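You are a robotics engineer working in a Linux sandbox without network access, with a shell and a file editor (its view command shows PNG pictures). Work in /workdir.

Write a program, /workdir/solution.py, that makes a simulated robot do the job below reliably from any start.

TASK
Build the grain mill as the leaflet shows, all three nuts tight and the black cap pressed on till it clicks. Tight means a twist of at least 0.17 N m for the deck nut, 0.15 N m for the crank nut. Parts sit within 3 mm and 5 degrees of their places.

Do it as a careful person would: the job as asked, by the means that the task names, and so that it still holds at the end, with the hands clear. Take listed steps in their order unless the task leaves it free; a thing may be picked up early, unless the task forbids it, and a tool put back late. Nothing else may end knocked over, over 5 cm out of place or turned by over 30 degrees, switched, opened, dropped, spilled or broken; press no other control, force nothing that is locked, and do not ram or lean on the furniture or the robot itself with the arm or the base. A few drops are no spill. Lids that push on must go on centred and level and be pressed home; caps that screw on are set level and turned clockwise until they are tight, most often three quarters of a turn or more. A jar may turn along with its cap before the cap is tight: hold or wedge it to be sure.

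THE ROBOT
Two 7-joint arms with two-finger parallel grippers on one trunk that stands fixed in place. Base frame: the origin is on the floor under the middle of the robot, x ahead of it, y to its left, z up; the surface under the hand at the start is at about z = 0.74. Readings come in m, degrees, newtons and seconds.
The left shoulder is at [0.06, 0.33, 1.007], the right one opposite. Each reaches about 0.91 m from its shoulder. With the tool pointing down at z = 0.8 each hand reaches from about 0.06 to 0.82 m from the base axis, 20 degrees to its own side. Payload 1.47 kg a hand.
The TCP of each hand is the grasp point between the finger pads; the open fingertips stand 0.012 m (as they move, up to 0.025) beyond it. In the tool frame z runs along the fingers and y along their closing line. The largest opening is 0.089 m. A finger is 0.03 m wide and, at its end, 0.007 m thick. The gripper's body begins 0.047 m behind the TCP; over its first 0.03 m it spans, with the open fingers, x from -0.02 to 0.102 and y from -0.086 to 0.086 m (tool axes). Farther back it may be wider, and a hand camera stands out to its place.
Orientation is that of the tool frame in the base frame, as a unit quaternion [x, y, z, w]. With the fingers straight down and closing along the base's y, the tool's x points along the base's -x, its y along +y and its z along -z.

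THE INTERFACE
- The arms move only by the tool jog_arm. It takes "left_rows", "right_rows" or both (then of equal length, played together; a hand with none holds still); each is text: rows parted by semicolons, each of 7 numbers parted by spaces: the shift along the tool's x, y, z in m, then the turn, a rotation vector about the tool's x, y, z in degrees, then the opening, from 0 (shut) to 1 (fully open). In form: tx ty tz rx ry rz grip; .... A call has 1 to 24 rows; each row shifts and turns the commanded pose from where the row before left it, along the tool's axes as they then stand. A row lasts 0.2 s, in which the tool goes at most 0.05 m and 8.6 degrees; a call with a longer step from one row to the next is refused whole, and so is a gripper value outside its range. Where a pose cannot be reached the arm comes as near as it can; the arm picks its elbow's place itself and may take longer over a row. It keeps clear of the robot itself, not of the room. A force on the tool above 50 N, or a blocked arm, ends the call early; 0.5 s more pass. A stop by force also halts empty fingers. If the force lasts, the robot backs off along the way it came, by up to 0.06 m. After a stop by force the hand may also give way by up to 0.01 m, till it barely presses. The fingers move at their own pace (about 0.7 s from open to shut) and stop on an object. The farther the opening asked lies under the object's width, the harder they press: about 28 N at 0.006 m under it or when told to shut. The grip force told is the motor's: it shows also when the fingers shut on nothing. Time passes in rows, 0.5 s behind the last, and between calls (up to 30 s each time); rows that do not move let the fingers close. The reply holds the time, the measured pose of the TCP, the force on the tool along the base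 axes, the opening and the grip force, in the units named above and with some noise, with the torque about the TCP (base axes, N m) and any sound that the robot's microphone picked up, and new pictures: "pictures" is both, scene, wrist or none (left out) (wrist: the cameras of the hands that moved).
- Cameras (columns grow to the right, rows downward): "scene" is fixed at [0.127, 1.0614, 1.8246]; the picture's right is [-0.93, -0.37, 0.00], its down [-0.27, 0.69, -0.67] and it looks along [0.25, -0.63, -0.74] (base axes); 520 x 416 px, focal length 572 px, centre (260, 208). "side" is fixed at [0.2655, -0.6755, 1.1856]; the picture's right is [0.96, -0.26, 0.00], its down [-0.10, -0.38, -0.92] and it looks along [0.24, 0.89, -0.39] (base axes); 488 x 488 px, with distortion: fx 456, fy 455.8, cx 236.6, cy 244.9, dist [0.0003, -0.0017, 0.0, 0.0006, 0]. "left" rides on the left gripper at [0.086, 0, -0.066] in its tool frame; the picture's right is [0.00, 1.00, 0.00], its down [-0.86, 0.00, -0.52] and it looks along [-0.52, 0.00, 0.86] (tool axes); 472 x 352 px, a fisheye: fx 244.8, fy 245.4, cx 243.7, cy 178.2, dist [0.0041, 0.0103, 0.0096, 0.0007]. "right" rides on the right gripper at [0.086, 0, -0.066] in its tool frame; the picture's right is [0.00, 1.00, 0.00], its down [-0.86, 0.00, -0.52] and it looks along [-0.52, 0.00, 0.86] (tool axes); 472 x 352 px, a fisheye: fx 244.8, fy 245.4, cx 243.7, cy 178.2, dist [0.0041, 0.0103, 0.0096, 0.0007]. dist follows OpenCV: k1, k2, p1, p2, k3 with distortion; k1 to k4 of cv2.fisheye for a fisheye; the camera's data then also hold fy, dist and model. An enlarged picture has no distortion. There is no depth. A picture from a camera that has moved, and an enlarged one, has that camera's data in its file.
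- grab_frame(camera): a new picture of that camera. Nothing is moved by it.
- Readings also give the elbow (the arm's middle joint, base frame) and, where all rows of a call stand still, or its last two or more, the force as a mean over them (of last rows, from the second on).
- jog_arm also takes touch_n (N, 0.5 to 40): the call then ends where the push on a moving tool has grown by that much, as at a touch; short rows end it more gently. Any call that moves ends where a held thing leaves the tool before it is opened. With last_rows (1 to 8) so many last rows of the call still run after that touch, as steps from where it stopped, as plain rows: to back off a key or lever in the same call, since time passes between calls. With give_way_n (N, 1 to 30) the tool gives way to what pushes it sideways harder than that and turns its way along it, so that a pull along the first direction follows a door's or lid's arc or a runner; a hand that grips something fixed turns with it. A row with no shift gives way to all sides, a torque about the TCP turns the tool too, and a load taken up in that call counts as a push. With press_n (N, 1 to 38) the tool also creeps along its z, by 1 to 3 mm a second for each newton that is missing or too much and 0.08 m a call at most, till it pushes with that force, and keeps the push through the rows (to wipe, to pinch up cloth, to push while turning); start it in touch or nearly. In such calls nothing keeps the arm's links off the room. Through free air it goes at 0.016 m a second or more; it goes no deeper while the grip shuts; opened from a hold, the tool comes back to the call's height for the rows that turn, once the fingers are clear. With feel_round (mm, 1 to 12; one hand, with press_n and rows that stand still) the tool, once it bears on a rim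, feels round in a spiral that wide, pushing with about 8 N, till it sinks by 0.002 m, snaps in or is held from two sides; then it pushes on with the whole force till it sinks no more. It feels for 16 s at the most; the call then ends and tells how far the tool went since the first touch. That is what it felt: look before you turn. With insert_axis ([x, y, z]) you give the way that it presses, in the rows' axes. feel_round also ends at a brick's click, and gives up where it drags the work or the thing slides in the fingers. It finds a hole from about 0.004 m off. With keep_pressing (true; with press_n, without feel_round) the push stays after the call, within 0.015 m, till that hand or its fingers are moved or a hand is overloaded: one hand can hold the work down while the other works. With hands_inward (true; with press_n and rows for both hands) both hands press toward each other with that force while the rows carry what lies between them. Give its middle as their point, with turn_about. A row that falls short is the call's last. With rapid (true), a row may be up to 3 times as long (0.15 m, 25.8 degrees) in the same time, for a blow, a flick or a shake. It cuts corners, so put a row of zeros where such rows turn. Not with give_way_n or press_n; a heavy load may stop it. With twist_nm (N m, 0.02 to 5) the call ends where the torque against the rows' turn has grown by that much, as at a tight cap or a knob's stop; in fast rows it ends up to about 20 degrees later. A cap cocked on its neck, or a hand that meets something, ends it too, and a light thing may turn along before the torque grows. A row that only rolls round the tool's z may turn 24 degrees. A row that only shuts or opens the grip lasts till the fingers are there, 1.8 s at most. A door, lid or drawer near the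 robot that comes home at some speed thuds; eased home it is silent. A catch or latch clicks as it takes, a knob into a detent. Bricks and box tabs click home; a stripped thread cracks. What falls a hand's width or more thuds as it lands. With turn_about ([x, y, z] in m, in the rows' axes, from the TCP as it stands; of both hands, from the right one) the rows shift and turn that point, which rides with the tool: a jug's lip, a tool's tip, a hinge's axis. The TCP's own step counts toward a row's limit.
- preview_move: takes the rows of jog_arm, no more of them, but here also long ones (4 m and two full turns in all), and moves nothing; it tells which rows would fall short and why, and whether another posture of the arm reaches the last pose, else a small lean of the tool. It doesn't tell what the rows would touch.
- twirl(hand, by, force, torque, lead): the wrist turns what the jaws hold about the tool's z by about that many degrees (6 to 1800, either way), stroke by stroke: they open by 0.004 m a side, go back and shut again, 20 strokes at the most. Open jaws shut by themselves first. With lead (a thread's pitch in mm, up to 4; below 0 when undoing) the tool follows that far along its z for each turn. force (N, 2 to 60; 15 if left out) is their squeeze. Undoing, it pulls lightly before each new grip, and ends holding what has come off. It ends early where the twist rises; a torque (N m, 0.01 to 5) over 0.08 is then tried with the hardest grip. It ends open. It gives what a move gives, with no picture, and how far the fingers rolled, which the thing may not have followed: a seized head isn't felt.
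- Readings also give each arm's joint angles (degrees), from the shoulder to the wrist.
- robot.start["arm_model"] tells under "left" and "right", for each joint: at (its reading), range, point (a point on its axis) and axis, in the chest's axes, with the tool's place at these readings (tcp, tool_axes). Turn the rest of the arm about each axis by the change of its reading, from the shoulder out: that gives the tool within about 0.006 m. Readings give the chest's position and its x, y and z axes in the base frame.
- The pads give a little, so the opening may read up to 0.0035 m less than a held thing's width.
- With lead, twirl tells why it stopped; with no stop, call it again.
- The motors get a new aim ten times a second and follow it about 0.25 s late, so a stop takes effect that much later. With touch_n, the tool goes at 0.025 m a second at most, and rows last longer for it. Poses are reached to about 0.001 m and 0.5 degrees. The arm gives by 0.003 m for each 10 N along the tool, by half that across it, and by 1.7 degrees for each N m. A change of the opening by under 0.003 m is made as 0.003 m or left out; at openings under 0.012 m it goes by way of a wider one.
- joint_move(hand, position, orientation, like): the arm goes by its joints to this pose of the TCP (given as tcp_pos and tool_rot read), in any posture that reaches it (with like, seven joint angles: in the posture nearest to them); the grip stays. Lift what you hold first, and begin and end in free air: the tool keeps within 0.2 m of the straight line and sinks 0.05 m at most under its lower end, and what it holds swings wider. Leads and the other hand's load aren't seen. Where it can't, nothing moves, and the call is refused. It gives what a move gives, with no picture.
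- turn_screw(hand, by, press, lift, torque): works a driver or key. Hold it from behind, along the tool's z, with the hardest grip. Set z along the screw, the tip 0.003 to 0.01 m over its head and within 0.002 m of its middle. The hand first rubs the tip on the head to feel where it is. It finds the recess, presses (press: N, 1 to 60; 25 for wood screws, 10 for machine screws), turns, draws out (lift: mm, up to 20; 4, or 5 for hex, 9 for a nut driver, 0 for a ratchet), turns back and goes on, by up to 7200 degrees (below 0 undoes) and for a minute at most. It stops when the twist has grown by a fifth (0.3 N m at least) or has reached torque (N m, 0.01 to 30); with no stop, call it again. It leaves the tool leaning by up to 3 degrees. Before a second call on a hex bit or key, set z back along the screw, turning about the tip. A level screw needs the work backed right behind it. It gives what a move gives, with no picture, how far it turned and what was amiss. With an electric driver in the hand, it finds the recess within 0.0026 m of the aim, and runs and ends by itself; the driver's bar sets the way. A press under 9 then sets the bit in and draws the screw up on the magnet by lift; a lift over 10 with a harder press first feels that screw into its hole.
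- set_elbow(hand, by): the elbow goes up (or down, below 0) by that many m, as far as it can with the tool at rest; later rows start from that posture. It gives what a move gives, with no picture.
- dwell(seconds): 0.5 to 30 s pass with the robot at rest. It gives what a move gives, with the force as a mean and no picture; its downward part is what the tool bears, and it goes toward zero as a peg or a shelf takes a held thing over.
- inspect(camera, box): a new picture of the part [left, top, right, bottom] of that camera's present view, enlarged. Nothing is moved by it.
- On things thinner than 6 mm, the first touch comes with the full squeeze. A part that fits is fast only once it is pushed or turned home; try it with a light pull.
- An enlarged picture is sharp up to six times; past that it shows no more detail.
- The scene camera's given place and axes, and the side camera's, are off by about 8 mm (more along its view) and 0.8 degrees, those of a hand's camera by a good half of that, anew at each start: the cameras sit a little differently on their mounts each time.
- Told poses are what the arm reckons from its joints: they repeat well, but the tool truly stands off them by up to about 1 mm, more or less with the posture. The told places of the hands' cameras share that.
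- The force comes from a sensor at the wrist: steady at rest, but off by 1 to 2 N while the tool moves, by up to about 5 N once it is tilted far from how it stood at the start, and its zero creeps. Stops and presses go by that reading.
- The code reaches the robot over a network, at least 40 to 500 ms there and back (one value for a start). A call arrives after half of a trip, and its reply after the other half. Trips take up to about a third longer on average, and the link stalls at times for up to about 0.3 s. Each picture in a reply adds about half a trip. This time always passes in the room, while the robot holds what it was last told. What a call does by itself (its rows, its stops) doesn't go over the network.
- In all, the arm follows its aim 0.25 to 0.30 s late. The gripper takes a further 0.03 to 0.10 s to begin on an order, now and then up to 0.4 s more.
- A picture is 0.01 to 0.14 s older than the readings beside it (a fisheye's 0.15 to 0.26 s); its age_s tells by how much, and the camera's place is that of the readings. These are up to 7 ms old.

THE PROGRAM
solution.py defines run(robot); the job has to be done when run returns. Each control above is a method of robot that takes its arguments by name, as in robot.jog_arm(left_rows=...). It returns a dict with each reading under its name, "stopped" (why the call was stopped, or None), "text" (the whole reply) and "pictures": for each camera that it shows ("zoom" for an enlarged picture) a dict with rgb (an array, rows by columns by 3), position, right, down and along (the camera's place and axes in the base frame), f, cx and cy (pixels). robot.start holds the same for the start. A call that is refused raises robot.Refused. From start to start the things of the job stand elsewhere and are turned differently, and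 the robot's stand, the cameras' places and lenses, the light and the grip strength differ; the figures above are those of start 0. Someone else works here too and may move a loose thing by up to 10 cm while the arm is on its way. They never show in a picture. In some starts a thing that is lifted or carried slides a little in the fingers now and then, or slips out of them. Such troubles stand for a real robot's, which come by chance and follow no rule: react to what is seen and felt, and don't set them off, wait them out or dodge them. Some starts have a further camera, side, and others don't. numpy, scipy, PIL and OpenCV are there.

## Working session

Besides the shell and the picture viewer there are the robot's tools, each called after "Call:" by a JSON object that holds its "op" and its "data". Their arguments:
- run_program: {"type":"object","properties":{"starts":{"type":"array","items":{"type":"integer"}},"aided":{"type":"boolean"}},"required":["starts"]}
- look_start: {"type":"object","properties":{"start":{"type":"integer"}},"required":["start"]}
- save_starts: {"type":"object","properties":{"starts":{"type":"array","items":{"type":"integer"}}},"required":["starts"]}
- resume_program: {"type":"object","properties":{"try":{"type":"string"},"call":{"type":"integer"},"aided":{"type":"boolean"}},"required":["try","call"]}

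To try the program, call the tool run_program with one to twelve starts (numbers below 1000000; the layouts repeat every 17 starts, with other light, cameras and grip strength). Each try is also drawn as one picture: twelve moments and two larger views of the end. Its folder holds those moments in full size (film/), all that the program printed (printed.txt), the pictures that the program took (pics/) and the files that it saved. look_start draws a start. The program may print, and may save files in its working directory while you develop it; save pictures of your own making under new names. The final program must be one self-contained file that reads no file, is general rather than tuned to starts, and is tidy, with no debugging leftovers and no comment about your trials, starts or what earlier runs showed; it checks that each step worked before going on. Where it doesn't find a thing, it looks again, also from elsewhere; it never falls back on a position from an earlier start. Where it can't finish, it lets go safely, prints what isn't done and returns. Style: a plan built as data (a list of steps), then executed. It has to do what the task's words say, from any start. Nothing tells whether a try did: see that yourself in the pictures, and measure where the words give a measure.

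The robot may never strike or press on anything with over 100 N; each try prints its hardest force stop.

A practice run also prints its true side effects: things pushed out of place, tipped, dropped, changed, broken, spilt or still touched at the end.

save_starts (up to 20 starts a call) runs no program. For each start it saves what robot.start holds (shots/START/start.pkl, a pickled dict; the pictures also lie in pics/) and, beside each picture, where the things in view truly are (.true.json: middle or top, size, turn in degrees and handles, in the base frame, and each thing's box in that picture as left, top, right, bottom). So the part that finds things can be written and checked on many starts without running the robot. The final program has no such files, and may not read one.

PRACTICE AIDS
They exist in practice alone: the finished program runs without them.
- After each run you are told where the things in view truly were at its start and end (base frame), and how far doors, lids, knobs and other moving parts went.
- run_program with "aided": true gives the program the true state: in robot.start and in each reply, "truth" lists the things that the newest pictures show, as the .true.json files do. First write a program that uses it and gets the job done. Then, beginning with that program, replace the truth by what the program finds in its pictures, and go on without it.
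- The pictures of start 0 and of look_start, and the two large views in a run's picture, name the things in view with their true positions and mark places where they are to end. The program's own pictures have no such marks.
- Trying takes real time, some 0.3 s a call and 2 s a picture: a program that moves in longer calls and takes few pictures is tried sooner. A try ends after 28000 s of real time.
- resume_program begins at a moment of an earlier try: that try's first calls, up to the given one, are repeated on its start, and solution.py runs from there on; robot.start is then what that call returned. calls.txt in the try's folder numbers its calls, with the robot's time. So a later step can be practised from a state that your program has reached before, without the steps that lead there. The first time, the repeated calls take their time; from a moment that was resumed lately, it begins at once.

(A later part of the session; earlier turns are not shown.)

```bash
cd /workdir && cat src/a_geometry.py src/b_parts.py
```

```text
import contextlib
import copy
import functools
import itertools
import math
from collections.abc import Callable
from dataclasses import dataclass, field, replace

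import cv2
import numpy as np
from scipy.optimize import linear_sum_assignment
from scipy.spatial.transform import Rotation

# ----------------------------------------------------------------------------
# Poses (4 x 4 matrices) and solid shapes
# ----------------------------------------------------------------------------

UP = np.array([0.0, 0.0, 1.0])


def frame(position=(0, 0, 0), turn=(0, 0, 0)):
    """The pose with this position and this rotation vector (degrees)."""
    pose = np.eye(4)
    pose[:3, :3] = cv2.Rodrigues(np.radians(np.asarray(turn, float)))[0]
    pose[:3, 3] = position
    return pose


def shift(x=0.0, y=0.0, z=0.0):
    return frame((x, y, z))


def spin(x=0.0, y=0.0, z=0.0):
    return frame(turn=(x, y, z))


def moved(pose, by):
    """The pose shifted along the base axes."""
    return frame(by) @ pose


def raised(pose, height):
    return moved(pose, UP * height)


def turned(pose, point, turn):
    """The pose turned about a point by a rotation vector, both in base axes."""
    return frame(point, turn) @ moved(pose, -point)


def inverse(pose):
    out = np.eye(4)
    out[:3, :3] = pose[:3, :3].T
    out[:3, 3] = -pose[:3, :3].T @ pose[:3, 3]
    return out


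def apply(pose, points):
    return np.asarray(points, float) @ pose[:3, :3].T + pose[:3, 3]


def rotation_vector(pose):
    return Rotation.from_matrix(pose[:3, :3]).as_rotvec(degrees=True)


def squared(pose):
    """The pose without the rounding errors of its axes."""
    return frame(pose[:3, 3], rotation_vector(pose))


def heading(pose):
    return math.degrees(math.atan2(-pose[0, 1], pose[1, 1]))


def tilt(pose):
    return math.degrees(math.acos(np.clip(pose[2, 2], -1, 1)))


def levelled(pose):
    return frame(pose[:3, 3], (0, 0, heading(pose)))


def wrap(angle, period=360.0):
    return (angle + period / 2) % period - period / 2


def norm(vectors):
    return np.sqrt(np.sum(np.square(vectors), axis=-1))


def unit(vectors):
    return vectors / np.maximum(norm(vectors), 1e-9)[..., None]


def samples(count):
    """Evenly spread fractions between 0 and 1."""
    count = max(int(count), 1)
    return (np.arange(count) + 0.5) / count


class Box:
    """An axis-parallel box; each side is a range, or a half width about 0."""

    def __init__(self, x, y, z):
        spans = np.array([(-s, s) if np.isscalar(s) else sorted(s) for s in (x, y, z)], float)
        self.low, self.high = spans.T

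    def distance(self, points):
        over = np.abs(points - (self.low + self.high) / 2) - (self.high - self.low) / 2
        return np.maximum(np.maximum(over[..., 0], over[..., 1]), over[..., 2])

    def creases(self, pitch):
        for axis in range(3):
            along = np.eye(3)[axis]
            length = self.high[axis] - self.low[axis]
            for corner in itertools.product(*zip(self.low, self.high)):
                if corner[axis] == self.low[axis]:
                    points = corner + np.outer(samples(length / pitch + 0.137) * length, along)
                    yield points, np.tile(along, (len(points), 1))

    def outlines(self, eye, pitch):
        return ()


class Cone:
    """A cylinder or cut cone along z, from radius r0 at z0 to radius r1 at z1."""

    def __init__(self, z0, z1, r0, r1=None, x=0.0, y=0.0):
        self.z0, self.z1, self.r0, self.r1 = z0, z1, r0, r0 if r1 is None else r1
        self.x, self.y = x, y
        self.slope = (self.r1 - r0) / (z1 - z0)
        wide = max(r0, self.r1)
        self.low, self.high = np.array([x - wide, y - wide, z0]), np.array([x + wide, y + wide, z1])

    def radius(self, z):
        return self.r0 + self.slope * (z - self.z0)

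    def distance(self, points):
        z = points[..., 2]
        out = np.hypot(points[..., 0] - self.x, points[..., 1] - self.y) - self.radius(z)
        return np.maximum(out / math.hypot(1, self.slope), np.maximum(self.z0 - z, z - self.z1))

    def creases(self, pitch):
        for z, r in ((self.z0, self.r0), (self.z1, self.r1)):
            angle = 2 * np.pi * samples(max(32, 2 * np.pi * r / pitch))
            cos, sin, zero = np.cos(angle), np.sin(angle), np.zeros(len(angle))
            yield np.stack([self.x + r * cos, self.y + r * sin, z + zero], 1), np.stack([-sin, cos, zero], 1)

    def outlines(self, eye, pitch):
        """The two lines along which the mantle turns away from the eye."""
        away = math.hypot(eye[0] - self.x, eye[1] - self.y)
        if abs(self.radius(eye[2])) >= away:
            return
        z = self.z0 + (self.z1 - self.z0) * samples((self.z1 - self.z0) / pitch + 0.137)
        for side in (-1, 1):
            angle = math.atan2(eye[1] - self.y, eye[0] - self.x) + side * math.acos(self.radius(eye[2]) / away)
            cos, sin = math.cos(angle), math.sin(angle)
            points = np.stack([self.x + self.radius(z) * cos, self.y + self.radius(z) * sin, z], 1)
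            yield points, np.tile(unit(np.array([self.slope * cos, self.slope * sin, 1])), (len(z), 1))


def lathe(*profile, x=0.0, y=0.0):
    """The cones of a turned profile, given as (z, radius) from the bottom up."""
    return [Cone(z0, z1, r0, r1, x, y) for (z0, r0), (z1, r1) in zip(profile, profile[1:]) if z1 > z0]


def bore(z0, z1, radius, chamfer=0.0, x=0.0, y=0.0):
    """A round hole right through, with a chamfer at both mouths."""
    mouth = radius + chamfer
    return [Cone(z0 - 9, z1 + 9, radius, radius, x, y),
            *lathe((z0, mouth), (z0 + chamfer, radius), (z1 - chamfer, radius), (z1, mouth), x=x, y=y)]


def square_hole(z0, z1, half):
    return [Box(half, half, (z0 - 9, z1 + 9)), Box(half, half, (z0, z1))]


class Shape:
    """Solids less hollows, plus inserts that stand in the hollows, less holes through it all."""

    def __init__(self, solids, hollows=(), inserts=(), holes=(), pitch=1.5):
        self.solids, self.hollows, self.inserts, self.holes = map(list, (solids, hollows, inserts, holes))
        self.pitch = pitch
        self.low = np.min([s.low for s in self.solids + self.inserts], 0)
        self.high = np.max([s.high for s in self.solids + self.inserts], 0)
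        self.middle = (self.low + self.high) / 2
        self.radius = float(norm(self.high - self.middle))
        self.corners = np.array(list(itertools.product(*zip(self.low, self.high))))
        self.crease_points, self.crease_tangents = self._real_creases()
        self.sparse = self.crease_points[np.unique(np.round(self.crease_points / 3), axis=0, return_index=True)[1]]

    def distance(self, points, reach=10.0):
        """Roughly the signed distance to the surface; right up to reach."""
        out = np.full(points.shape[:-1], float(reach))
        near = np.all((points > self.low - reach) & (points < self.high + reach), -1)
        if near.any():
            close = points[near]
            value = np.min([s.distance(close) for s in self.solids], 0)
            for hollow in self.hollows:
                value = np.maximum(value, -hollow.distance(close))
            for insert in self.inserts:
                value = np.minimum(value, insert.distance(close))
            for hole in self.holes:
                value = np.maximum(value, -hole.distance(close))
            out[near] = np.minimum(value, reach)
        return out

    def outward(self, points):
        """The direction out of the surface at these points of it."""
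        steps = 0.2 * np.eye(3)
        return unit(self.distance(points[:, None] + steps) - self.distance(points[:, None] - steps))

    def _real_creases(self):
        """The pieces' edges, without those that are buried or lie in a flat face."""
        pieces = self.solids + self.hollows + self.inserts + self.holes
        lines = [line for piece in pieces for line in piece.creases(self.pitch)]
        points, tangents = (np.concatenate(part) for part in zip(*lines))
        first = np.unique(np.round(points * 4), axis=0, return_index=True)[1]
        points, tangents = points[first], tangents[first]
        across = unit(np.cross(tangents, [0.31, 0.53, 0.79]))
        angle = 2 * np.pi * samples(24)[:, None, None]
        ring = points + 0.25 * (np.cos(angle) * across + np.sin(angle) * np.cross(tangents, across))
        filled = np.sum(self.distance(ring) < 1e-6, 0)
        keep = (filled > 1) & (filled < 23) & (np.abs(filled - 12) > 1)
        return points[keep], tangents[keep]

    def edges(self, eye):
        """Points and tangents of all creases, and of the outlines as seen from the eye."""
        lines = [(self.crease_points, self.crease_tangents)]
        for solid in self.solids + self.inserts:
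            for points, tangents in solid.outlines(eye, self.pitch):
                on_surface = np.abs(self.distance(points)) < 0.1
                lines.append((points[on_surface], tangents[on_surface]))
        return tuple(np.concatenate(part) for part in zip(*lines))


def clearance(body, others, reach=12.0):
    """The least gap between a body and others, all given as (shape, pose); reach at the most."""
    shape, pose = body
    least = reach
    for other, other_pose in others:
        between = inverse(pose) @ other_pose
        box = apply(between, other.corners)
        if np.all(box.min(0) < shape.high + reach) and np.all(box.max(0) > shape.low - reach):
            least = min(least, shape.distance(apply(between, other.sparse), reach).min(),
                        other.distance(apply(inverse(between), shape.sparse), reach).min())
    return least


# ----------------------------------------------------------------------------
# The kit and the gripper, in millimetres. A part's origin is in its underside.
# ----------------------------------------------------------------------------

def base_shape():
    """Plate, grooved posts and studs; the drawer's side is -y."""
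    z = (17, 93)
    solids = [Box(74.7, 74.7, (0, 17))]
    for s in (-1, 1):
        inner, groove, outer = (38.1 * s, 43.6 * s), (43.6 * s, 52.5 * s), (52.5 * s, 58 * s)
        solids += [Box(inner, (-58, -38.1), z), Box(groove, (-58, -43.6), z), Box(outer, (-58, -38.1), z),
                   Box(inner, (38.1, 43.6), z), Box(outer, (38.1, 43.6), z),
                   Box((43.6 * s, 58 * s), (43.6, 52.5), z), Box((38.1 * s, 58 * s), (52.5, 58), z),
                   *lathe((93, 3), (116, 3), (117, 2), x=48 * s, y=48 * s)]
    return Shape(solids, pitch=2.0)


def panel_boxes(notched, y=0.0, z=0.0):
    faces = (y - 3.9, y + 3.9)
    if not notched:
        return [Box(42.8, faces, (z, z + 73.8))]
    return [Box(8.55, faces, (z, z + 38.4))] + [Box((8.55 * s, 42.8 * s), faces, (z, z + 73.8)) for s in (-1, 1)]


def bridge_shape():
    solids = [Cone(0, 19.9, 11)]
    for s in (-1, 1):
        solids += [Box((8.5 * s, 43.3 * s), 10.55, (0, 11.5)), Box((43.3 * s, 51.7 * s), 7.55, (3.9, 11.5))]
    return Shape(solids, [Cone(2, 29, 4.3), Cone(18.9, 19.9, 4.3, 5.3)], pitch=1.2)


def hopper_shape():
    return Shape(lathe((0, 20), (7.2, 20), (36.2, 47), (44, 47)),
                 lathe((0, 17.2), (7.2, 17.2), (36.2, 43.5), (44, 43.5))
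                 + [Cone(-20, 70, 17.1), Cone(22, 70, 30), Cone(31, 70, 38.2), Cone(36.3, 70, 43.4)],
                 [Cone(36, 44, 13.5)] + [Box((12 * s, 45 * s), 4, (39, 44)) for s in (-1, 1)], bore(36, 44, 9.35, 1.0))


def nut_shape(height, radius):
    return Shape([Cone(0, height, radius), Cone(1.2, height - 1.2, radius + 0.3)], bore(0, height, 3.4, 0.65), pitch=0.7)


SHAPES = {
    'base': base_shape(),
    'plain panel': Shape(panel_boxes(False)),
    'notched panel': Shape(panel_boxes(True)),
    'drawer': Shape([Box(36.5, (-41, -33.3), (0, 71.8)), Box(36, (-33.3, 56.7), (0, 29.4)), Box(5, (-56.3, -41), (19, 29))],
                    [Box(31.2, (-33.3, 52), (3.7, 29.4)), Box(31.2, (-33.3, 52), (3.7, 40))]),
    'bridge': bridge_shape(),
    'spindle': Shape([Cone(0, 18, 4), Cone(18, 21, 8), Box(3.88, 3.88, (21, 109.5)),
                      *lathe((109.5, 2.9), (121, 2.9), (122, 2))], pitch=1.0),
    'gap ring': Shape([Cone(0, 7, 10.5)], bore(0, 7, 6.08, 0.7), pitch=0.7),
    'cone burr': Shape([Cone(0, 21, 17.5, 11.05)], square_hole(0, 21, 4.45), pitch=0.7),
    'deck': Shape([Box(60.1, 60.1, (0, 12))], bore(0, 12, 24.4) + bore(0, 12, 3.55, x=48, y=48) + bore(0, 12, 3.55, x=-48, y=-48)),
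    'ring burr': Shape(lathe((0, 22.6), (1.3, 23.9), (18, 23.9), (18, 29), (27, 29)),
                       lathe((-9, 18.8), (0, 18.8), (12, 16.8), (18, 16.8), (18, 21), (26, 21), (27, 22), (36, 22))
                       + [Cone(-20, 50, 16.7), Cone(18.1, 50, 20.9)],
                       pitch=1.0),
    'deck nut': nut_shape(12, 10.95),
    'hopper': hopper_shape(),
    'sleeve': Shape([Cone(0, 50, 8.95)], bore(0, 50, 6.03, 0.7), pitch=0.8),
    'crank': Shape([Cone(0, 12, 11.2), Box((9, 66), 5.85, (1.8, 9.8)), Cone(0, 12, 8.9, x=72.3),
                    *lathe((12, 3.47), (51.3, 3.47), (52, 2.8), x=72.3)], square_hole(0, 12, 4.45), pitch=1.0),
    'crank nut': nut_shape(11, 12.45),
    'crank grip': Shape(lathe((0, 9), (8, 12.5), (22, 12.5), (30, 9)), bore(0, 30, 3.8, 0.8), pitch=0.8),
    'cap': Shape(lathe((0, 8), (11, 8), (14, 5)), lathe((-9, 3.6), (11, 3.6)) + lathe((0, 4.6), (1, 3.6)), pitch=0.6),
    'rack': Shape([Box(34.8, (y0, y1), (0, 19.2)) for y0, y1 in ((-52, -40.5), (-31.5, -4.5), (4.5, 31.5), (40.5, 52))]
                  + [Box(34.8, 52, (0, 6))]),
    'stand': Shape([Cone(0, 20, 24)], [Cone(5, 29, 4.4)], pitch=1.0),
}
RACK_LOADS = {'full rack': (-36, 0, 36), 'rack with two': (-36, 36), 'rack with one': (36,)}     # the plain panel is at 0
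SHAPES.update({name: Shape(SHAPES['rack'].solids + [box for y in slots for box in panel_boxes(y != 0, y, 6)], pitch=2.5)
               for name, slots in RACK_LOADS.items()})

FULL_OPENING = 89.0
PAD_HALF_WIDTH = 16.0


def finger_reach(opening):
    """How far the fingertips stand beyond the TCP: they swing on 55 mm links."""
    return math.sqrt(55 ** 2 - (35.5 - (FULL_OPENING - opening) / 2) ** 2) - 29.7


@functools.lru_cache(maxsize=None)
def finger_shape(opening):
    tip, face = finger_reach(opening), opening / 2
    solids = [Box(26, 51, (-80, -46))]
    for s in (-1, 1):
        def across(y0, y1):
            return (face + y0) * s, (face + y1) * s
        solids += [Box(PAD_HALF_WIDTH, across(0, 6.8), (tip - 41.5, tip)),
                   Box(9.5, across(6.8, 12.3), (tip - 41.5, tip - 7.5)),
                   Box(14, across(2.5, 19), (tip - 62, tip - 41.5)),
                   Box(11, across(19, 33), (tip - 72, tip - 47)),
                   Box(8, (45 * s, (62 + 0.3 * opening) * s), (tip - 100, tip - 57)),
                   Box(15, (12 * s, (face + 14) * s), (-52, tip - 56))]
    return Shape(solids, pitch=3.0)


HAND_BODY = Shape([Box(32, 49, (-115, -80)), Box(39, 44, (-160, -115)), Box(50, 50, (-270, -160)),
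                   Box((-57, -32), 17, (-124, -81)), Box((74, 110), 14, (-94, -58)),
                   Box((55, 84), 7, (-113, -82)), Box((32, 55), 7, (-132, -102))], pitch=4.0)


def hand_bodies(tool, opening):
    return [(finger_shape(round(opening)), tool), (HAND_BODY, tool)]
```

```bash
cd /workdir && cat src/c_vision.py src/d_find.py
```

```text
# ----------------------------------------------------------------------------
# Pictures, and fitting a shape's edges to them
# ----------------------------------------------------------------------------

SWELL = 0.15    # how much fatter or thinner a thing may look all round
RAY_STEPS = np.concatenate([np.arange(0.6, 6, 0.9), np.arange(6, 40, 2.0), np.arange(40, 150, 3.5)])


def told_pose(picture):
    pose = frame(1000 * np.asarray(picture['position']))
    pose[:3, :3] = Rotation.from_matrix(np.stack([picture[axis] for axis in ('right', 'down', 'along')], 1)).as_matrix()
    return pose


class View:
    """An enlarged picture of a hand camera."""

    def __init__(self, picture, tool, mount, opening):
        self.tool, self.pose, self.opening = tool, tool @ mount, opening
        self.focal = float(picture['f'])
        self.centre = np.array([picture['cx'], picture['cy']], float) - 0.5
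        self.rgb = picture['rgb']
        self.size = np.array(self.rgb.shape[1::-1])
        tones = cv2.GaussianBlur(np.sqrt(self.rgb.astype(np.float32) + 6), (0, 0), 1.0)
        self.slopes = [cv2.Sobel(tones, cv2.CV_32F, *order, scale=1 / 8) for order in ((1, 0), (0, 1))]
        self.noise = max(float(np.percentile(norm(self.slopes[0][::3, ::3]), 35)), 0.006)
        self._edge_maps = {}

    def pixels(self, in_camera):
        return in_camera[..., :2] / np.maximum(in_camera[..., 2:], 1.0) * self.focal + self.centre

    def project(self, points):
        return self.pixels(apply(inverse(self.pose), points))

    def shows(self, pixels, border=2):
        return np.all((pixels > border) & (pixels < self.size - 1 - border), -1)

    def on_level(self, pixels, z):
        """Where the rays through these pixels meet the level z."""
        flat = (np.asarray(pixels, float) - self.centre) / self.focal
        rays = np.concatenate([flat, np.ones(flat.shape[:-1] + (1,))], -1) @ self.pose[:3, :3].T
        return self.pose[:3, 3] + rays * ((z - self.pose[2, 3]) / np.minimum(rays[..., 2:], -1e-3))

    def strength(self, pixels, normals):
        """How sharply the picture changes along the normals, in units of its noise; pixels are n x m x 2."""
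        x, y = np.ascontiguousarray(np.moveaxis(pixels, -1, 0), np.float32)
        gx, gy = (cv2.remap(slope, x, y, cv2.INTER_LINEAR) for slope in self.slopes)
        nx, ny = normals[:, 0, None, None], normals[:, 1, None, None]
        return np.maximum(norm(gx * nx + gy * ny) - 0.5 * norm(gx * ny - gy * nx), 0) / self.noise

    def edge_maps(self, slack):
        """For eight directions of the normal, how clear an edge lies within so many pixels (0 to 1)."""
        if not self._edge_maps:
            angle = np.pi * np.arange(8) / 8
            gx, gy = self.slopes
            maps = []
            for nx, ny in zip(np.cos(angle).astype(np.float32), np.sin(angle).astype(np.float32)):
                power = np.maximum(norm(gx * nx + gy * ny) - 0.5 * norm(gx * ny - gy * nx), 0) / self.noise
                power = np.maximum(power - cv2.blur(power, (9, 9)) * 0.7 - 1, 0)
                maps.append(power / (power + 4))
            self._edge_maps[0] = np.array(maps)
        if slack not in self._edge_maps:
            disc = cv2.getStructuringElement(cv2.MORPH_ELLIPSE, (2 * slack + 1,) * 2)
            self._edge_maps[slack] = np.array([cv2.GaussianBlur(cv2.dilate(m, disc), (0, 0), 0.3 + slack / 2)
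                                               for m in self._edge_maps[0]])
        return self._edge_maps[slack]

    def scale(self, point):
        """Millimetres a pixel at that point."""
        return float(apply(inverse(self.pose), point)[2]) / self.focal

    def edges_across(self, pixels, normals, reach):
        """Offsets and weights of the picture's edges along each normal."""
        offsets = np.arange(-math.ceil(reach) - 2, math.ceil(reach) + 3, dtype=float)
        power = self.strength(pixels[:, None] + offsets[None, :, None] * normals[:, None], normals)
        before, here, after = power[:, :-2], power[:, 1:-1], power[:, 2:]
        peak = (here >= before) & (here > after) & (here > 2.5)
        where = offsets[1:-1] + np.where(peak, 0.5 * (after - before) / np.maximum(2 * here - before - after, 1e-6), 0)
        rival = cv2.dilate(here, np.ones((1, 9), np.uint8))
        return where, peak * here ** 2 / (here ** 2 + 0.5 * rival ** 2 + 40) * 1.5


def hidden(points, eye, bodies):
    """Which points cannot be seen from the eye for the bodies, given as (shape, pose)."""
    rays = unit(eye - points)
    out = np.zeros(len(points), bool)
    for shape, pose in bodies:
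        local = inverse(pose)
        start, along = apply(local, points), rays @ local[:3, :3].T
        with np.errstate(divide='ignore', invalid='ignore'):
            sides = np.stack([(shape.low - start) / along, (shape.high - start) / along])
        enter, leave = np.maximum(np.nanmax(sides.min(0), 1), 0), np.nanmin(sides.max(0), 1)
        test = np.flatnonzero((leave > enter + 0.3) & (enter < norm(eye - points) - 25) & ~out)
        if len(test):
            steps = enter[test, None] + RAY_STEPS[RAY_STEPS < (leave - enter)[test].max() + 1]
            probes = start[test, None] + steps[..., None] * along[test, None]
            out[test] = np.any(shape.distance(probes, 0.01) < -0.05, 1)
    return out


def visible_edges(shape, pose, view, bodies=(), most=1400):
    """Edge points and tangents (in the shape's frame) that the view can see, and the length that each stands for."""
    eye = view.pose[:3, 3]
    points, tangents = shape.edges(apply(inverse(pose), eye))
    keep = np.flatnonzero(view.shows(view.project(apply(pose, points))))
    length = shape.pitch * max(len(keep) / most, 1)
    keep = np.random.default_rng(0).permutation(keep)[:most]
    bodies = [(shape, pose), (finger_shape(round(view.opening)), view.tool), *bodies]
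    keep = keep[~hidden(apply(pose, points[keep]), eye, bodies)]
    return points[keep], tangents[keep], length


def edge_pixels(view, pose, points, tangents):
    """Pixels and unit normals of a shape's edge points."""
    pixels = view.project(apply(pose, points))
    along = unit(view.project(apply(pose, points + 0.2 * tangents)) - pixels)
    return pixels, np.stack([-along[:, 1], along[:, 0]], 1)


def directions_of(normals):
    """Which of eight directions each normal has, and weights that keep the commonest ones from outvoting the rest."""
    direction = np.round(np.arctan2(normals[:, 1], normals[:, 0]) / np.pi * 8).astype(int) % 8
    alike = np.mean((normals @ normals.T) ** 2 > 0.75, 1)
    return direction, 1 / np.maximum(alike, 0.15)


def nudged(pose, change):
    """The pose shifted by change[:3] and turned about its own origin by change[3:], both in base axes."""
    out = frame(turn=change[3:]) @ pose
    out[:3, 3] = pose[:3, 3] + change[:3]
    return out


def change_between(pose, other):
    return np.concatenate([other[:3, 3] - pose[:3, 3], rotation_vector(other @ inverse(pose))])


def belief(spread, axes=np.eye(4), pivot=(0, 0, 0)):
    """The information matrix of a pose known to these spreads of shift and turn, along these axes.

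    The pivot is the point, from the pose's origin, that the spreads of shift hold for."""
    lever = np.eye(6)
    lever[:3, 3:] = np.radians(np.cross(np.eye(3), pivot)).T
    to_axes = np.kron(np.eye(2), axes[:3, :3].T) @ lever
    return to_axes.T @ np.diag(1 / np.square(spread)) @ to_axes


def grid(radius, step, axes=np.eye(4)[:3, :2]):
    """Shifts that cover a disc in the plane of two axes."""
    line = np.arange(-math.floor(radius / step), math.floor(radius / step) + 1) * step
    flat = np.stack(np.meshgrid(line, line), -1).reshape(-1, 2)
    return flat[norm(flat) <= radius] @ axes.T


def best_shift(shape, pose, view, shifts, slack, bodies=()):
    """The shifted pose whose edges lie best on the picture's, and how well (0 to 1)."""
    points, tangents, _ = visible_edges(shape, pose, view, bodies, most=400)
    if len(points) < 12:
        return pose, 0.0
    _, normals = edge_pixels(view, pose, points, tangents)
    direction, votes = directions_of(normals)
    pixels = np.clip(np.round(view.project(apply(pose, points) + shifts[:, None])).astype(int), 0, view.size - 1)
    scores = np.average(view.edge_maps(slack)[direction, pixels[..., 1], pixels[..., 0]], 1, votes)
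    return moved(pose, shifts[np.argmax(scores)]), float(scores.max())


@dataclass
class Fit:
    pose: np.ndarray
    information: np.ndarray
    support: float
    length: float


def fit_edges(shape, pose, view, prior, bodies=(), widths=(4, 3, 2, 1.5, 1, 1), anchor=None):
    """Moves the shape till its edges lie on the picture's. The prior draws it toward the anchor pose.

    Light and blur make a thing look a little fatter or thinner all round; that is kept from telling on its pose."""
    anchor = pose if anchor is None else anchor
    information, support, seen_from = np.zeros((6, 6)), np.zeros(1), None
    for width in widths:
        if seen_from is None or norm(apply(pose, shape.corners) - seen_from).max() > 1.0:
            seen_from = apply(pose, shape.corners)
            points, tangents, length = visible_edges(shape, pose, view, bodies)
            outward = shape.outward(points)
        if len(points) < 12:
            return Fit(pose, information, 0.0, 0.0)
        pixels, normals = edge_pixels(view, pose, points, tangents)
        offsets, weights = view.edges_across(pixels, normals, 3 * width + 1)
        scale = view.scale(apply(pose, shape.middle))
        weights = weights * np.exp(-0.5 * (offsets / math.hypot(width, 0.08 / scale)) ** 2)
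        mass = weights.sum(1)
        misses, support = (weights * offsets).sum(1) / np.maximum(mass, 1e-9), mass / (mass + 0.3)
        placed = apply(pose, points)
        depth = apply(inverse(view.pose), placed)[:, 2:]
        lens = np.column_stack([normals * view.focal, -np.sum(normals * (pixels - view.centre), 1)])
        push = lens / depth @ view.pose[:3, :3].T
        slopes = np.hstack([push, np.radians(np.cross(placed - pose[:3, 3], push))])
        trust = support * length / 8 / (0.4 ** 2 + (0.1 / scale) ** 2)
        swell = np.sum(push * (outward @ pose[:3, :3].T), 1)
        weighted = slopes.T * trust
        weighted -= np.outer(weighted @ swell, swell * trust) / (swell ** 2 @ trust + 1 / SWELL ** 2)
        information = weighted @ slopes
        pull = weighted @ misses + prior @ change_between(pose, anchor)
        pose = nudged(pose, np.linalg.solve(information + prior, pull))
    return Fit(pose, information, float(np.average(support, weights=directions_of(normals)[1])), len(points) * length)


def find_near(shape, guesses, view, prior, bodies, reach, axes, heights):
    """The best fit near one of the guessed poses: within reach along two axes, and at one of these heights.

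    Where the picture leaves the choice open, the first guess and the first height win."""
    scale = view.scale(apply(guesses[0], shape.middle))
    slack = int(np.clip(round(0.6 / scale), 1, 5))
    shifts = grid(reach, slack * scale, axes)

    def best_at(height):
        tries = [(raised(guess, height), *best_shift(shape, raised(guess, height), view, shifts, slack, bodies)) for guess in guesses]
        return max(tries, key=lambda entry: entry[2] + 0.015 * (entry is tries[0]))

    anchors, starts, scores = zip(*map(best_at, heights))
    peaks = sorted((i for i, score in enumerate(scores) if score == max(scores[max(i - 2, 0):i + 3])), key=lambda i: -scores[i])
    widths = (1.5 * slack + 1,) * 3 + (slack + 0.5, 2, 1.5, 1, 1)
    fits = {i: fit_edges(shape, starts[i], view, prior, bodies, widths, anchors[i]) for i in {0, *peaks[:2]}}
    return fits[max(fits, key=lambda i: fits[i].support + 0.02 * (i == 0))]


def solve_mount(views, fits, pose):
    """The error in the camera's mount and a thing's pose, from fits of that thing in views from several sides."""
    priors = np.concatenate([[4.0] * 3, [0.5] * 3, [30, 30, 0.5, 0.1, 0.1, 10]])
    arm_scatter = np.diag(np.square([0.35] * 3 + [0.06] * 3))
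    unknowns = np.zeros(12)

    def misses(values):
        error, placed = frame(values[:3], values[3:6]), nudged(pose, values[6:])
        return [change_between(fit.pose, view.pose @ inverse(view.pose @ error) @ placed) for view, fit in zip(views, fits)]

    weights = [np.linalg.inv(np.linalg.inv(fit.information + 1e-6 * np.eye(6)) + arm_scatter) for fit in fits]
    for _ in range(3):
        here = np.array(misses(unknowns))
        slopes = np.stack([(misses(unknowns + 0.01 * axis) - here) / 0.01 for axis in np.eye(12)], -1)
        matrix = np.diag(priors ** -2.0) + sum(s.T @ w @ s for s, w in zip(slopes, weights))
        pull = unknowns / priors ** 2 + sum(s.T @ w @ m for s, w, m in zip(slopes, weights, here))
        unknowns -= np.linalg.solve(matrix, pull)
    return frame(unknowns[:3], unknowns[3:6]), nudged(pose, unknowns[6:])


# ----------------------------------------------------------------------------
# Finding things on the table
# ----------------------------------------------------------------------------

TABLE = 740.0

# Brightness, redness and blueness as log ratios to the table's: means, then spreads.
PAINTS = {
    'table': ((-0.1, 0.0, 0.0), (0.3, 0.02, 0.022)),
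    'light wood': ((-0.45, 0.31, -0.19), (0.35, 0.04, 0.04)),
    'dark wood': ((-1.05, 0.35, -0.09), (0.35, 0.06, 0.07)),
    'green': ((-0.75, -0.13, 0.04), (0.25, 0.045, 0.04)),
    'steel': ((-0.1, 0.1, 0.14), (0.4, 0.035, 0.04)),
    'iron': ((-0.7, 0.05, 0.13), (0.3, 0.04, 0.06)),
    'black': ((-1.3, 0.06, 0.14), (0.3, 0.06, 0.07)),
    'brass': ((-0.35, 0.26, -0.58), (0.5, 0.1, 0.14)),
    'copper': ((-1.1, 0.8, -0.47), (0.4, 0.16, 0.16)),
    'red': ((-0.9, 0.8, 0.05), (0.3, 0.2, 0.06)),
}

# Each thing's paint, and the least turn about its axis that leaves its look the same (0: round).
LOOKS = {
    'base': ('green', 360), 'drawer': ('dark wood', 360),
    'full rack': ('light wood', 180), 'rack with two': ('light wood', 180), 'rack with one': ('light wood', 360),
    'bridge': ('steel', 180), 'stand': ('dark wood', 0), 'gap ring': ('red', 0), 'cone burr': ('iron', 90),
    'deck': ('light wood', 180), 'ring burr': ('iron', 0), 'deck nut': ('brass', 0), 'hopper': ('copper', 180),
    'sleeve': ('brass', 0), 'crank': ('green', 360), 'crank nut': ('steel', 0), 'crank grip': ('dark wood', 0),
    'cap': ('black', 0), 'plain panel': ('light wood', 180), 'notched panel': ('light wood', 180), 'spindle': ('steel', 90),
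}

HOLDERS = {'plain panel': 'rack', 'notched panel': 'rack', 'spindle': 'stand'}
STOCK = {kind: 2 if kind == 'deck nut' else 1 for kind in LOOKS
         if kind not in ('base', 'rack with two', 'rack with one', *HOLDERS)}
MADE_OF = {name: [('rack', (0, 0, 0))] + [('notched panel' if y else 'plain panel', (0, y, 6)) for y in slots]
           for name, slots in RACK_LOADS.items()}
MADE_OF['stand'] = [('stand', (0, 0, 0)), ('spindle', (0, 0, 5))]

# Spreads of shift and turn for a thing that stands flat on the table, one that lies on something, and one in a holder.
STANDING, PROPPED = (8, 8, 0.5, 0.1, 0.1, 6), (8, 8, 8, 6, 6, 5)
LARGE = 45      # from this radius on, one picture tells whether a thing lies flat
IN_HOLDER = {'rack': (8, 8, 0.6, 3, 0.2, 3), 'stand': (4, 4, 0.5, 2, 2, 8)}


def paint_masks(view):
    """For each paint, which pixels may show it."""
    logs = np.log(cv2.GaussianBlur(view.rgb.astype(np.float32), (0, 0), 0.9) + 8)
    tints = np.stack([logs[..., 1], logs[..., 0] - logs[..., 1], logs[..., 2] - logs[..., 1]], -1)
    some = tints[::4, ::4].reshape(-1, 3)
    green = some[(some[:, 1] < -0.03) & (some[:, 2] < 0.05) & (some[:, 0] > np.percentile(some[:, 0], 30))]
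    tints -= np.median(green if len(green) else some, 0)
    off = {name: norm((tints - np.float32(mean)) / np.float32(spread)) for name, (mean, spread) in PAINTS.items()}
    return {name: (far < 3.2) & (far <= off['table']) for name, far in off.items()}


def blobs(mask, least, most):
    """The pixels of each patch of the mask whose area lies between these."""
    mask = cv2.morphologyEx(mask.astype(np.uint8), cv2.MORPH_OPEN, np.ones((2, 2), np.uint8))
    count, labels, stats, _ = cv2.connectedComponentsWithStats(cv2.morphologyEx(mask, cv2.MORPH_CLOSE, np.ones((3, 3))))
    return [np.argwhere(labels == i)[:, ::-1] for i in range(1, count) if least <= stats[i, cv2.CC_STAT_AREA] <= most]


def square_headings(view, blob):
    """The two headings, short of a quarter turn, along or across which most of a patch's edges run."""
    near = np.zeros(view.size[::-1], np.uint8)
    near[blob[:, 1], blob[:, 0]] = 1
    rows, columns = np.nonzero(cv2.dilate(near, np.ones((5, 5))))
    gx, gy = (slope[rows, columns] for slope in view.slopes)
    xx, xy, yy = np.sum(gx * gx, 1), np.sum(gx * gy, 1), np.sum(gy * gy, 1)
    across = 0.5 * np.arctan2(2 * xy, xx - yy)
    pixels = np.stack([columns, rows], 1)
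    run = view.on_level(pixels + np.stack([-np.sin(across), np.cos(across)], 1), TABLE) - view.on_level(pixels, TABLE)
    votes = np.bincount(np.round(np.degrees(np.arctan2(run[:, 1], run[:, 0]))).astype(int) % 90, np.sqrt(xx + yy), 90)
    votes = sum(np.roll(votes, step) * (3 - abs(step)) for step in range(-2, 3))
    first = int(np.argmax(votes))
    return first, int(np.argmax(votes * (np.abs(wrap(np.arange(90) - first, 90)) > 8)))


def match(shape, pose, view, bodies=()):
    """How well the shape's edges lie on the picture's (0 to 1)."""
    return best_shift(shape, pose, view, np.zeros((1, 3)), 1, bodies)[1]


def patch_of(view, pixels):
    """The convex patch round these pixels, as a mask."""
    hull = cv2.convexHull(np.round(pixels).astype(np.int32))
    return cv2.fillConvexPoly(np.zeros(view.size[::-1], np.uint8), hull, 1)


def bare_share(patch, masks):
    """How much of a band round the patch is bare table."""
    band = cv2.dilate(patch, np.ones((11, 11))) > cv2.dilate(patch, np.ones((5, 5)))
    return masks['table'][band].mean() if band.any() else 0.0


@dataclass
class Sighting:
    kind: str
    pose: np.ndarray
    spread: tuple
    score: float


def resting(shape, tipped=0.0, side=0.0):
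    """The pose in which the shape rests on the level z = 0 with its middle over the origin, after it has been turned
    about its axis by the side and then tipped."""
    pose = spin(y=tipped) @ spin(z=side) @ frame(-shape.middle)
    return raised(pose, -apply(pose, shape.crease_points)[:, 2].min())


def sightings(kind, view, masks, tipped=0.0, side=0.0, dropped=False):
    """Each place where the view seems to show this kind of thing on the table, tipped in this way. The deck, and
    anything large that was dropped, may be propped up by something under it."""
    shape, (paint, period) = SHAPES[kind], LOOKS[kind]
    rest = resting(shape, tipped, side)
    scale = view.scale(view.on_level(view.centre, TABLE))
    extent = np.ptp(apply(rest, shape.sparse), axis=0) / scale
    footprint = extent[0] * extent[1]
    slack = 1 + int(shape.radius / scale > 30) + int(shape.radius / scale > 70)
    spreads = [PROPPED] if kind == 'deck' else [STANDING, PROPPED] if dropped and shape.radius > LARGE else [STANDING]

    def rated(pose, spread):
        pose = fit_edges(shape, pose, view, belief(spread), widths=(slack + 1,) * 2 * slack + (1.5, 1, 1)).pose
        outline = view.project(apply(pose, shape.sparse))
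        patch = patch_of(view, outline)
        painted = masks[paint][patch > 0].mean() if patch.any() else 0.0
        score = match(shape, pose, view) * math.sqrt(painted * view.shows(outline).mean()) * bare_share(patch, masks)
        return Sighting(kind, pose, spread, score * (1 if spread is spreads[0] else 0.9))

    found = []
    for blob in blobs(masks[paint], 0.15 * footprint, 2.5 * footprint + extent[0] * extent[2]):
        x, y, _ = view.on_level(blob.mean(0), TABLE + apply(rest, shape.middle)[2])
        if not view.shows(blob.mean(0), 0.4 * shape.radius / scale) or bare_share(patch_of(view, blob), masks) < 0.15:
            continue
        turns = [first + quarter for first in square_headings(view, blob) for quarter in range(0, 360 if tipped % 180 else period, 90)]
        turns += range(0, 360, 12) if tipped % 180 else []
        shifts = grid(5 + 0.4 * shape.radius, slack * scale)
        tries = [best_shift(shape, frame((x, y, TABLE), (0, 0, turn)) @ rest, view, shifts, slack) for turn in turns or [0]]
        found += [rated(pose, spread) for pose, score in sorted(tries, key=lambda entry: -entry[1])[:4] if score > 0.35
                  for spread in spreads]
    return found


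def masks_without(view, bodies):
    """The paint masks as if these bodies were bare table."""
    known = np.zeros(view.size[::-1], bool)
    for shape, pose in bodies:
        known |= cv2.dilate(patch_of(view, view.project(apply(pose, shape.sparse))), np.ones((3, 3))) > 0
    return {paint: mask | known if paint == 'table' else mask & ~known for paint, mask in paint_masks(view).items()}


def best_together(seen, wanted, worth):
    """Settles look-alikes: one sighting a spot, of the kinds wanted, with the most worth in all. The best come first in seen."""
    spots = {}
    for sighting in seen:
        middle = apply(sighting.pose, SHAPES[sighting.kind].middle)[:2]
        spot = next((spot for spot in spots if norm(middle - spot) < 12), tuple(middle))
        spots.setdefault(spot, {}).setdefault(sighting.kind, sighting)
    table = [[spot.get(kind) for spot in spots.values()] for kind, count in wanted.items() for _ in range(count)]
    pairs = linear_sum_assignment([[worth(entry) ** 2 if entry else 0 for entry in row] for row in table], maximize=True)
    return [table[row][column] for row, column in zip(*pairs) if table[row][column]]


def above_table(shape, pose):
    """The pose, raised if the shape would reach into the table."""
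    return raised(pose, max(TABLE - apply(pose, shape.sparse)[:, 2].min(), 0))


def overlap(one, other):
    """Whether two things, given as (shape, pose), cannot both be there."""
    def depth(body, intruder):
        points = apply(inverse(body[1]) @ intruder[1], intruder[0].sparse)
        return -min(solid.distance(points).min() for solid in body[0].solids)

    gap = norm((apply(one[1], one[0].middle) - apply(other[1], other[0].middle))[:2])
    return gap < 10 or max(depth(one, other), depth(other, one)) > 2.5


def leaflets(view, masks):
    """A slab, as (shape, pose), for each leaflet in view. They lean back from a foot that faces the robot."""
    scale = view.scale(view.on_level(view.centre, TABLE))
    within_reach = view.on_level(np.indices(view.size).T, TABLE)[..., 0] < 920
    slabs = []
    for blob in blobs(masks['steel'] & within_reach, 4000 / scale ** 2, np.inf):
        x, y, _ = view.on_level(blob, TABLE).T
        foot = np.percentile(x, 0.5)
        sides = np.percentile(y[x < foot + 25], (0.5, 99.5)) + (-10, 10)
        slabs.append((Shape([Box((0, 60), sides, (0, 290))], pitch=12), frame((foot, 0, TABLE), (0, 25, 0))))
    return slabs
```

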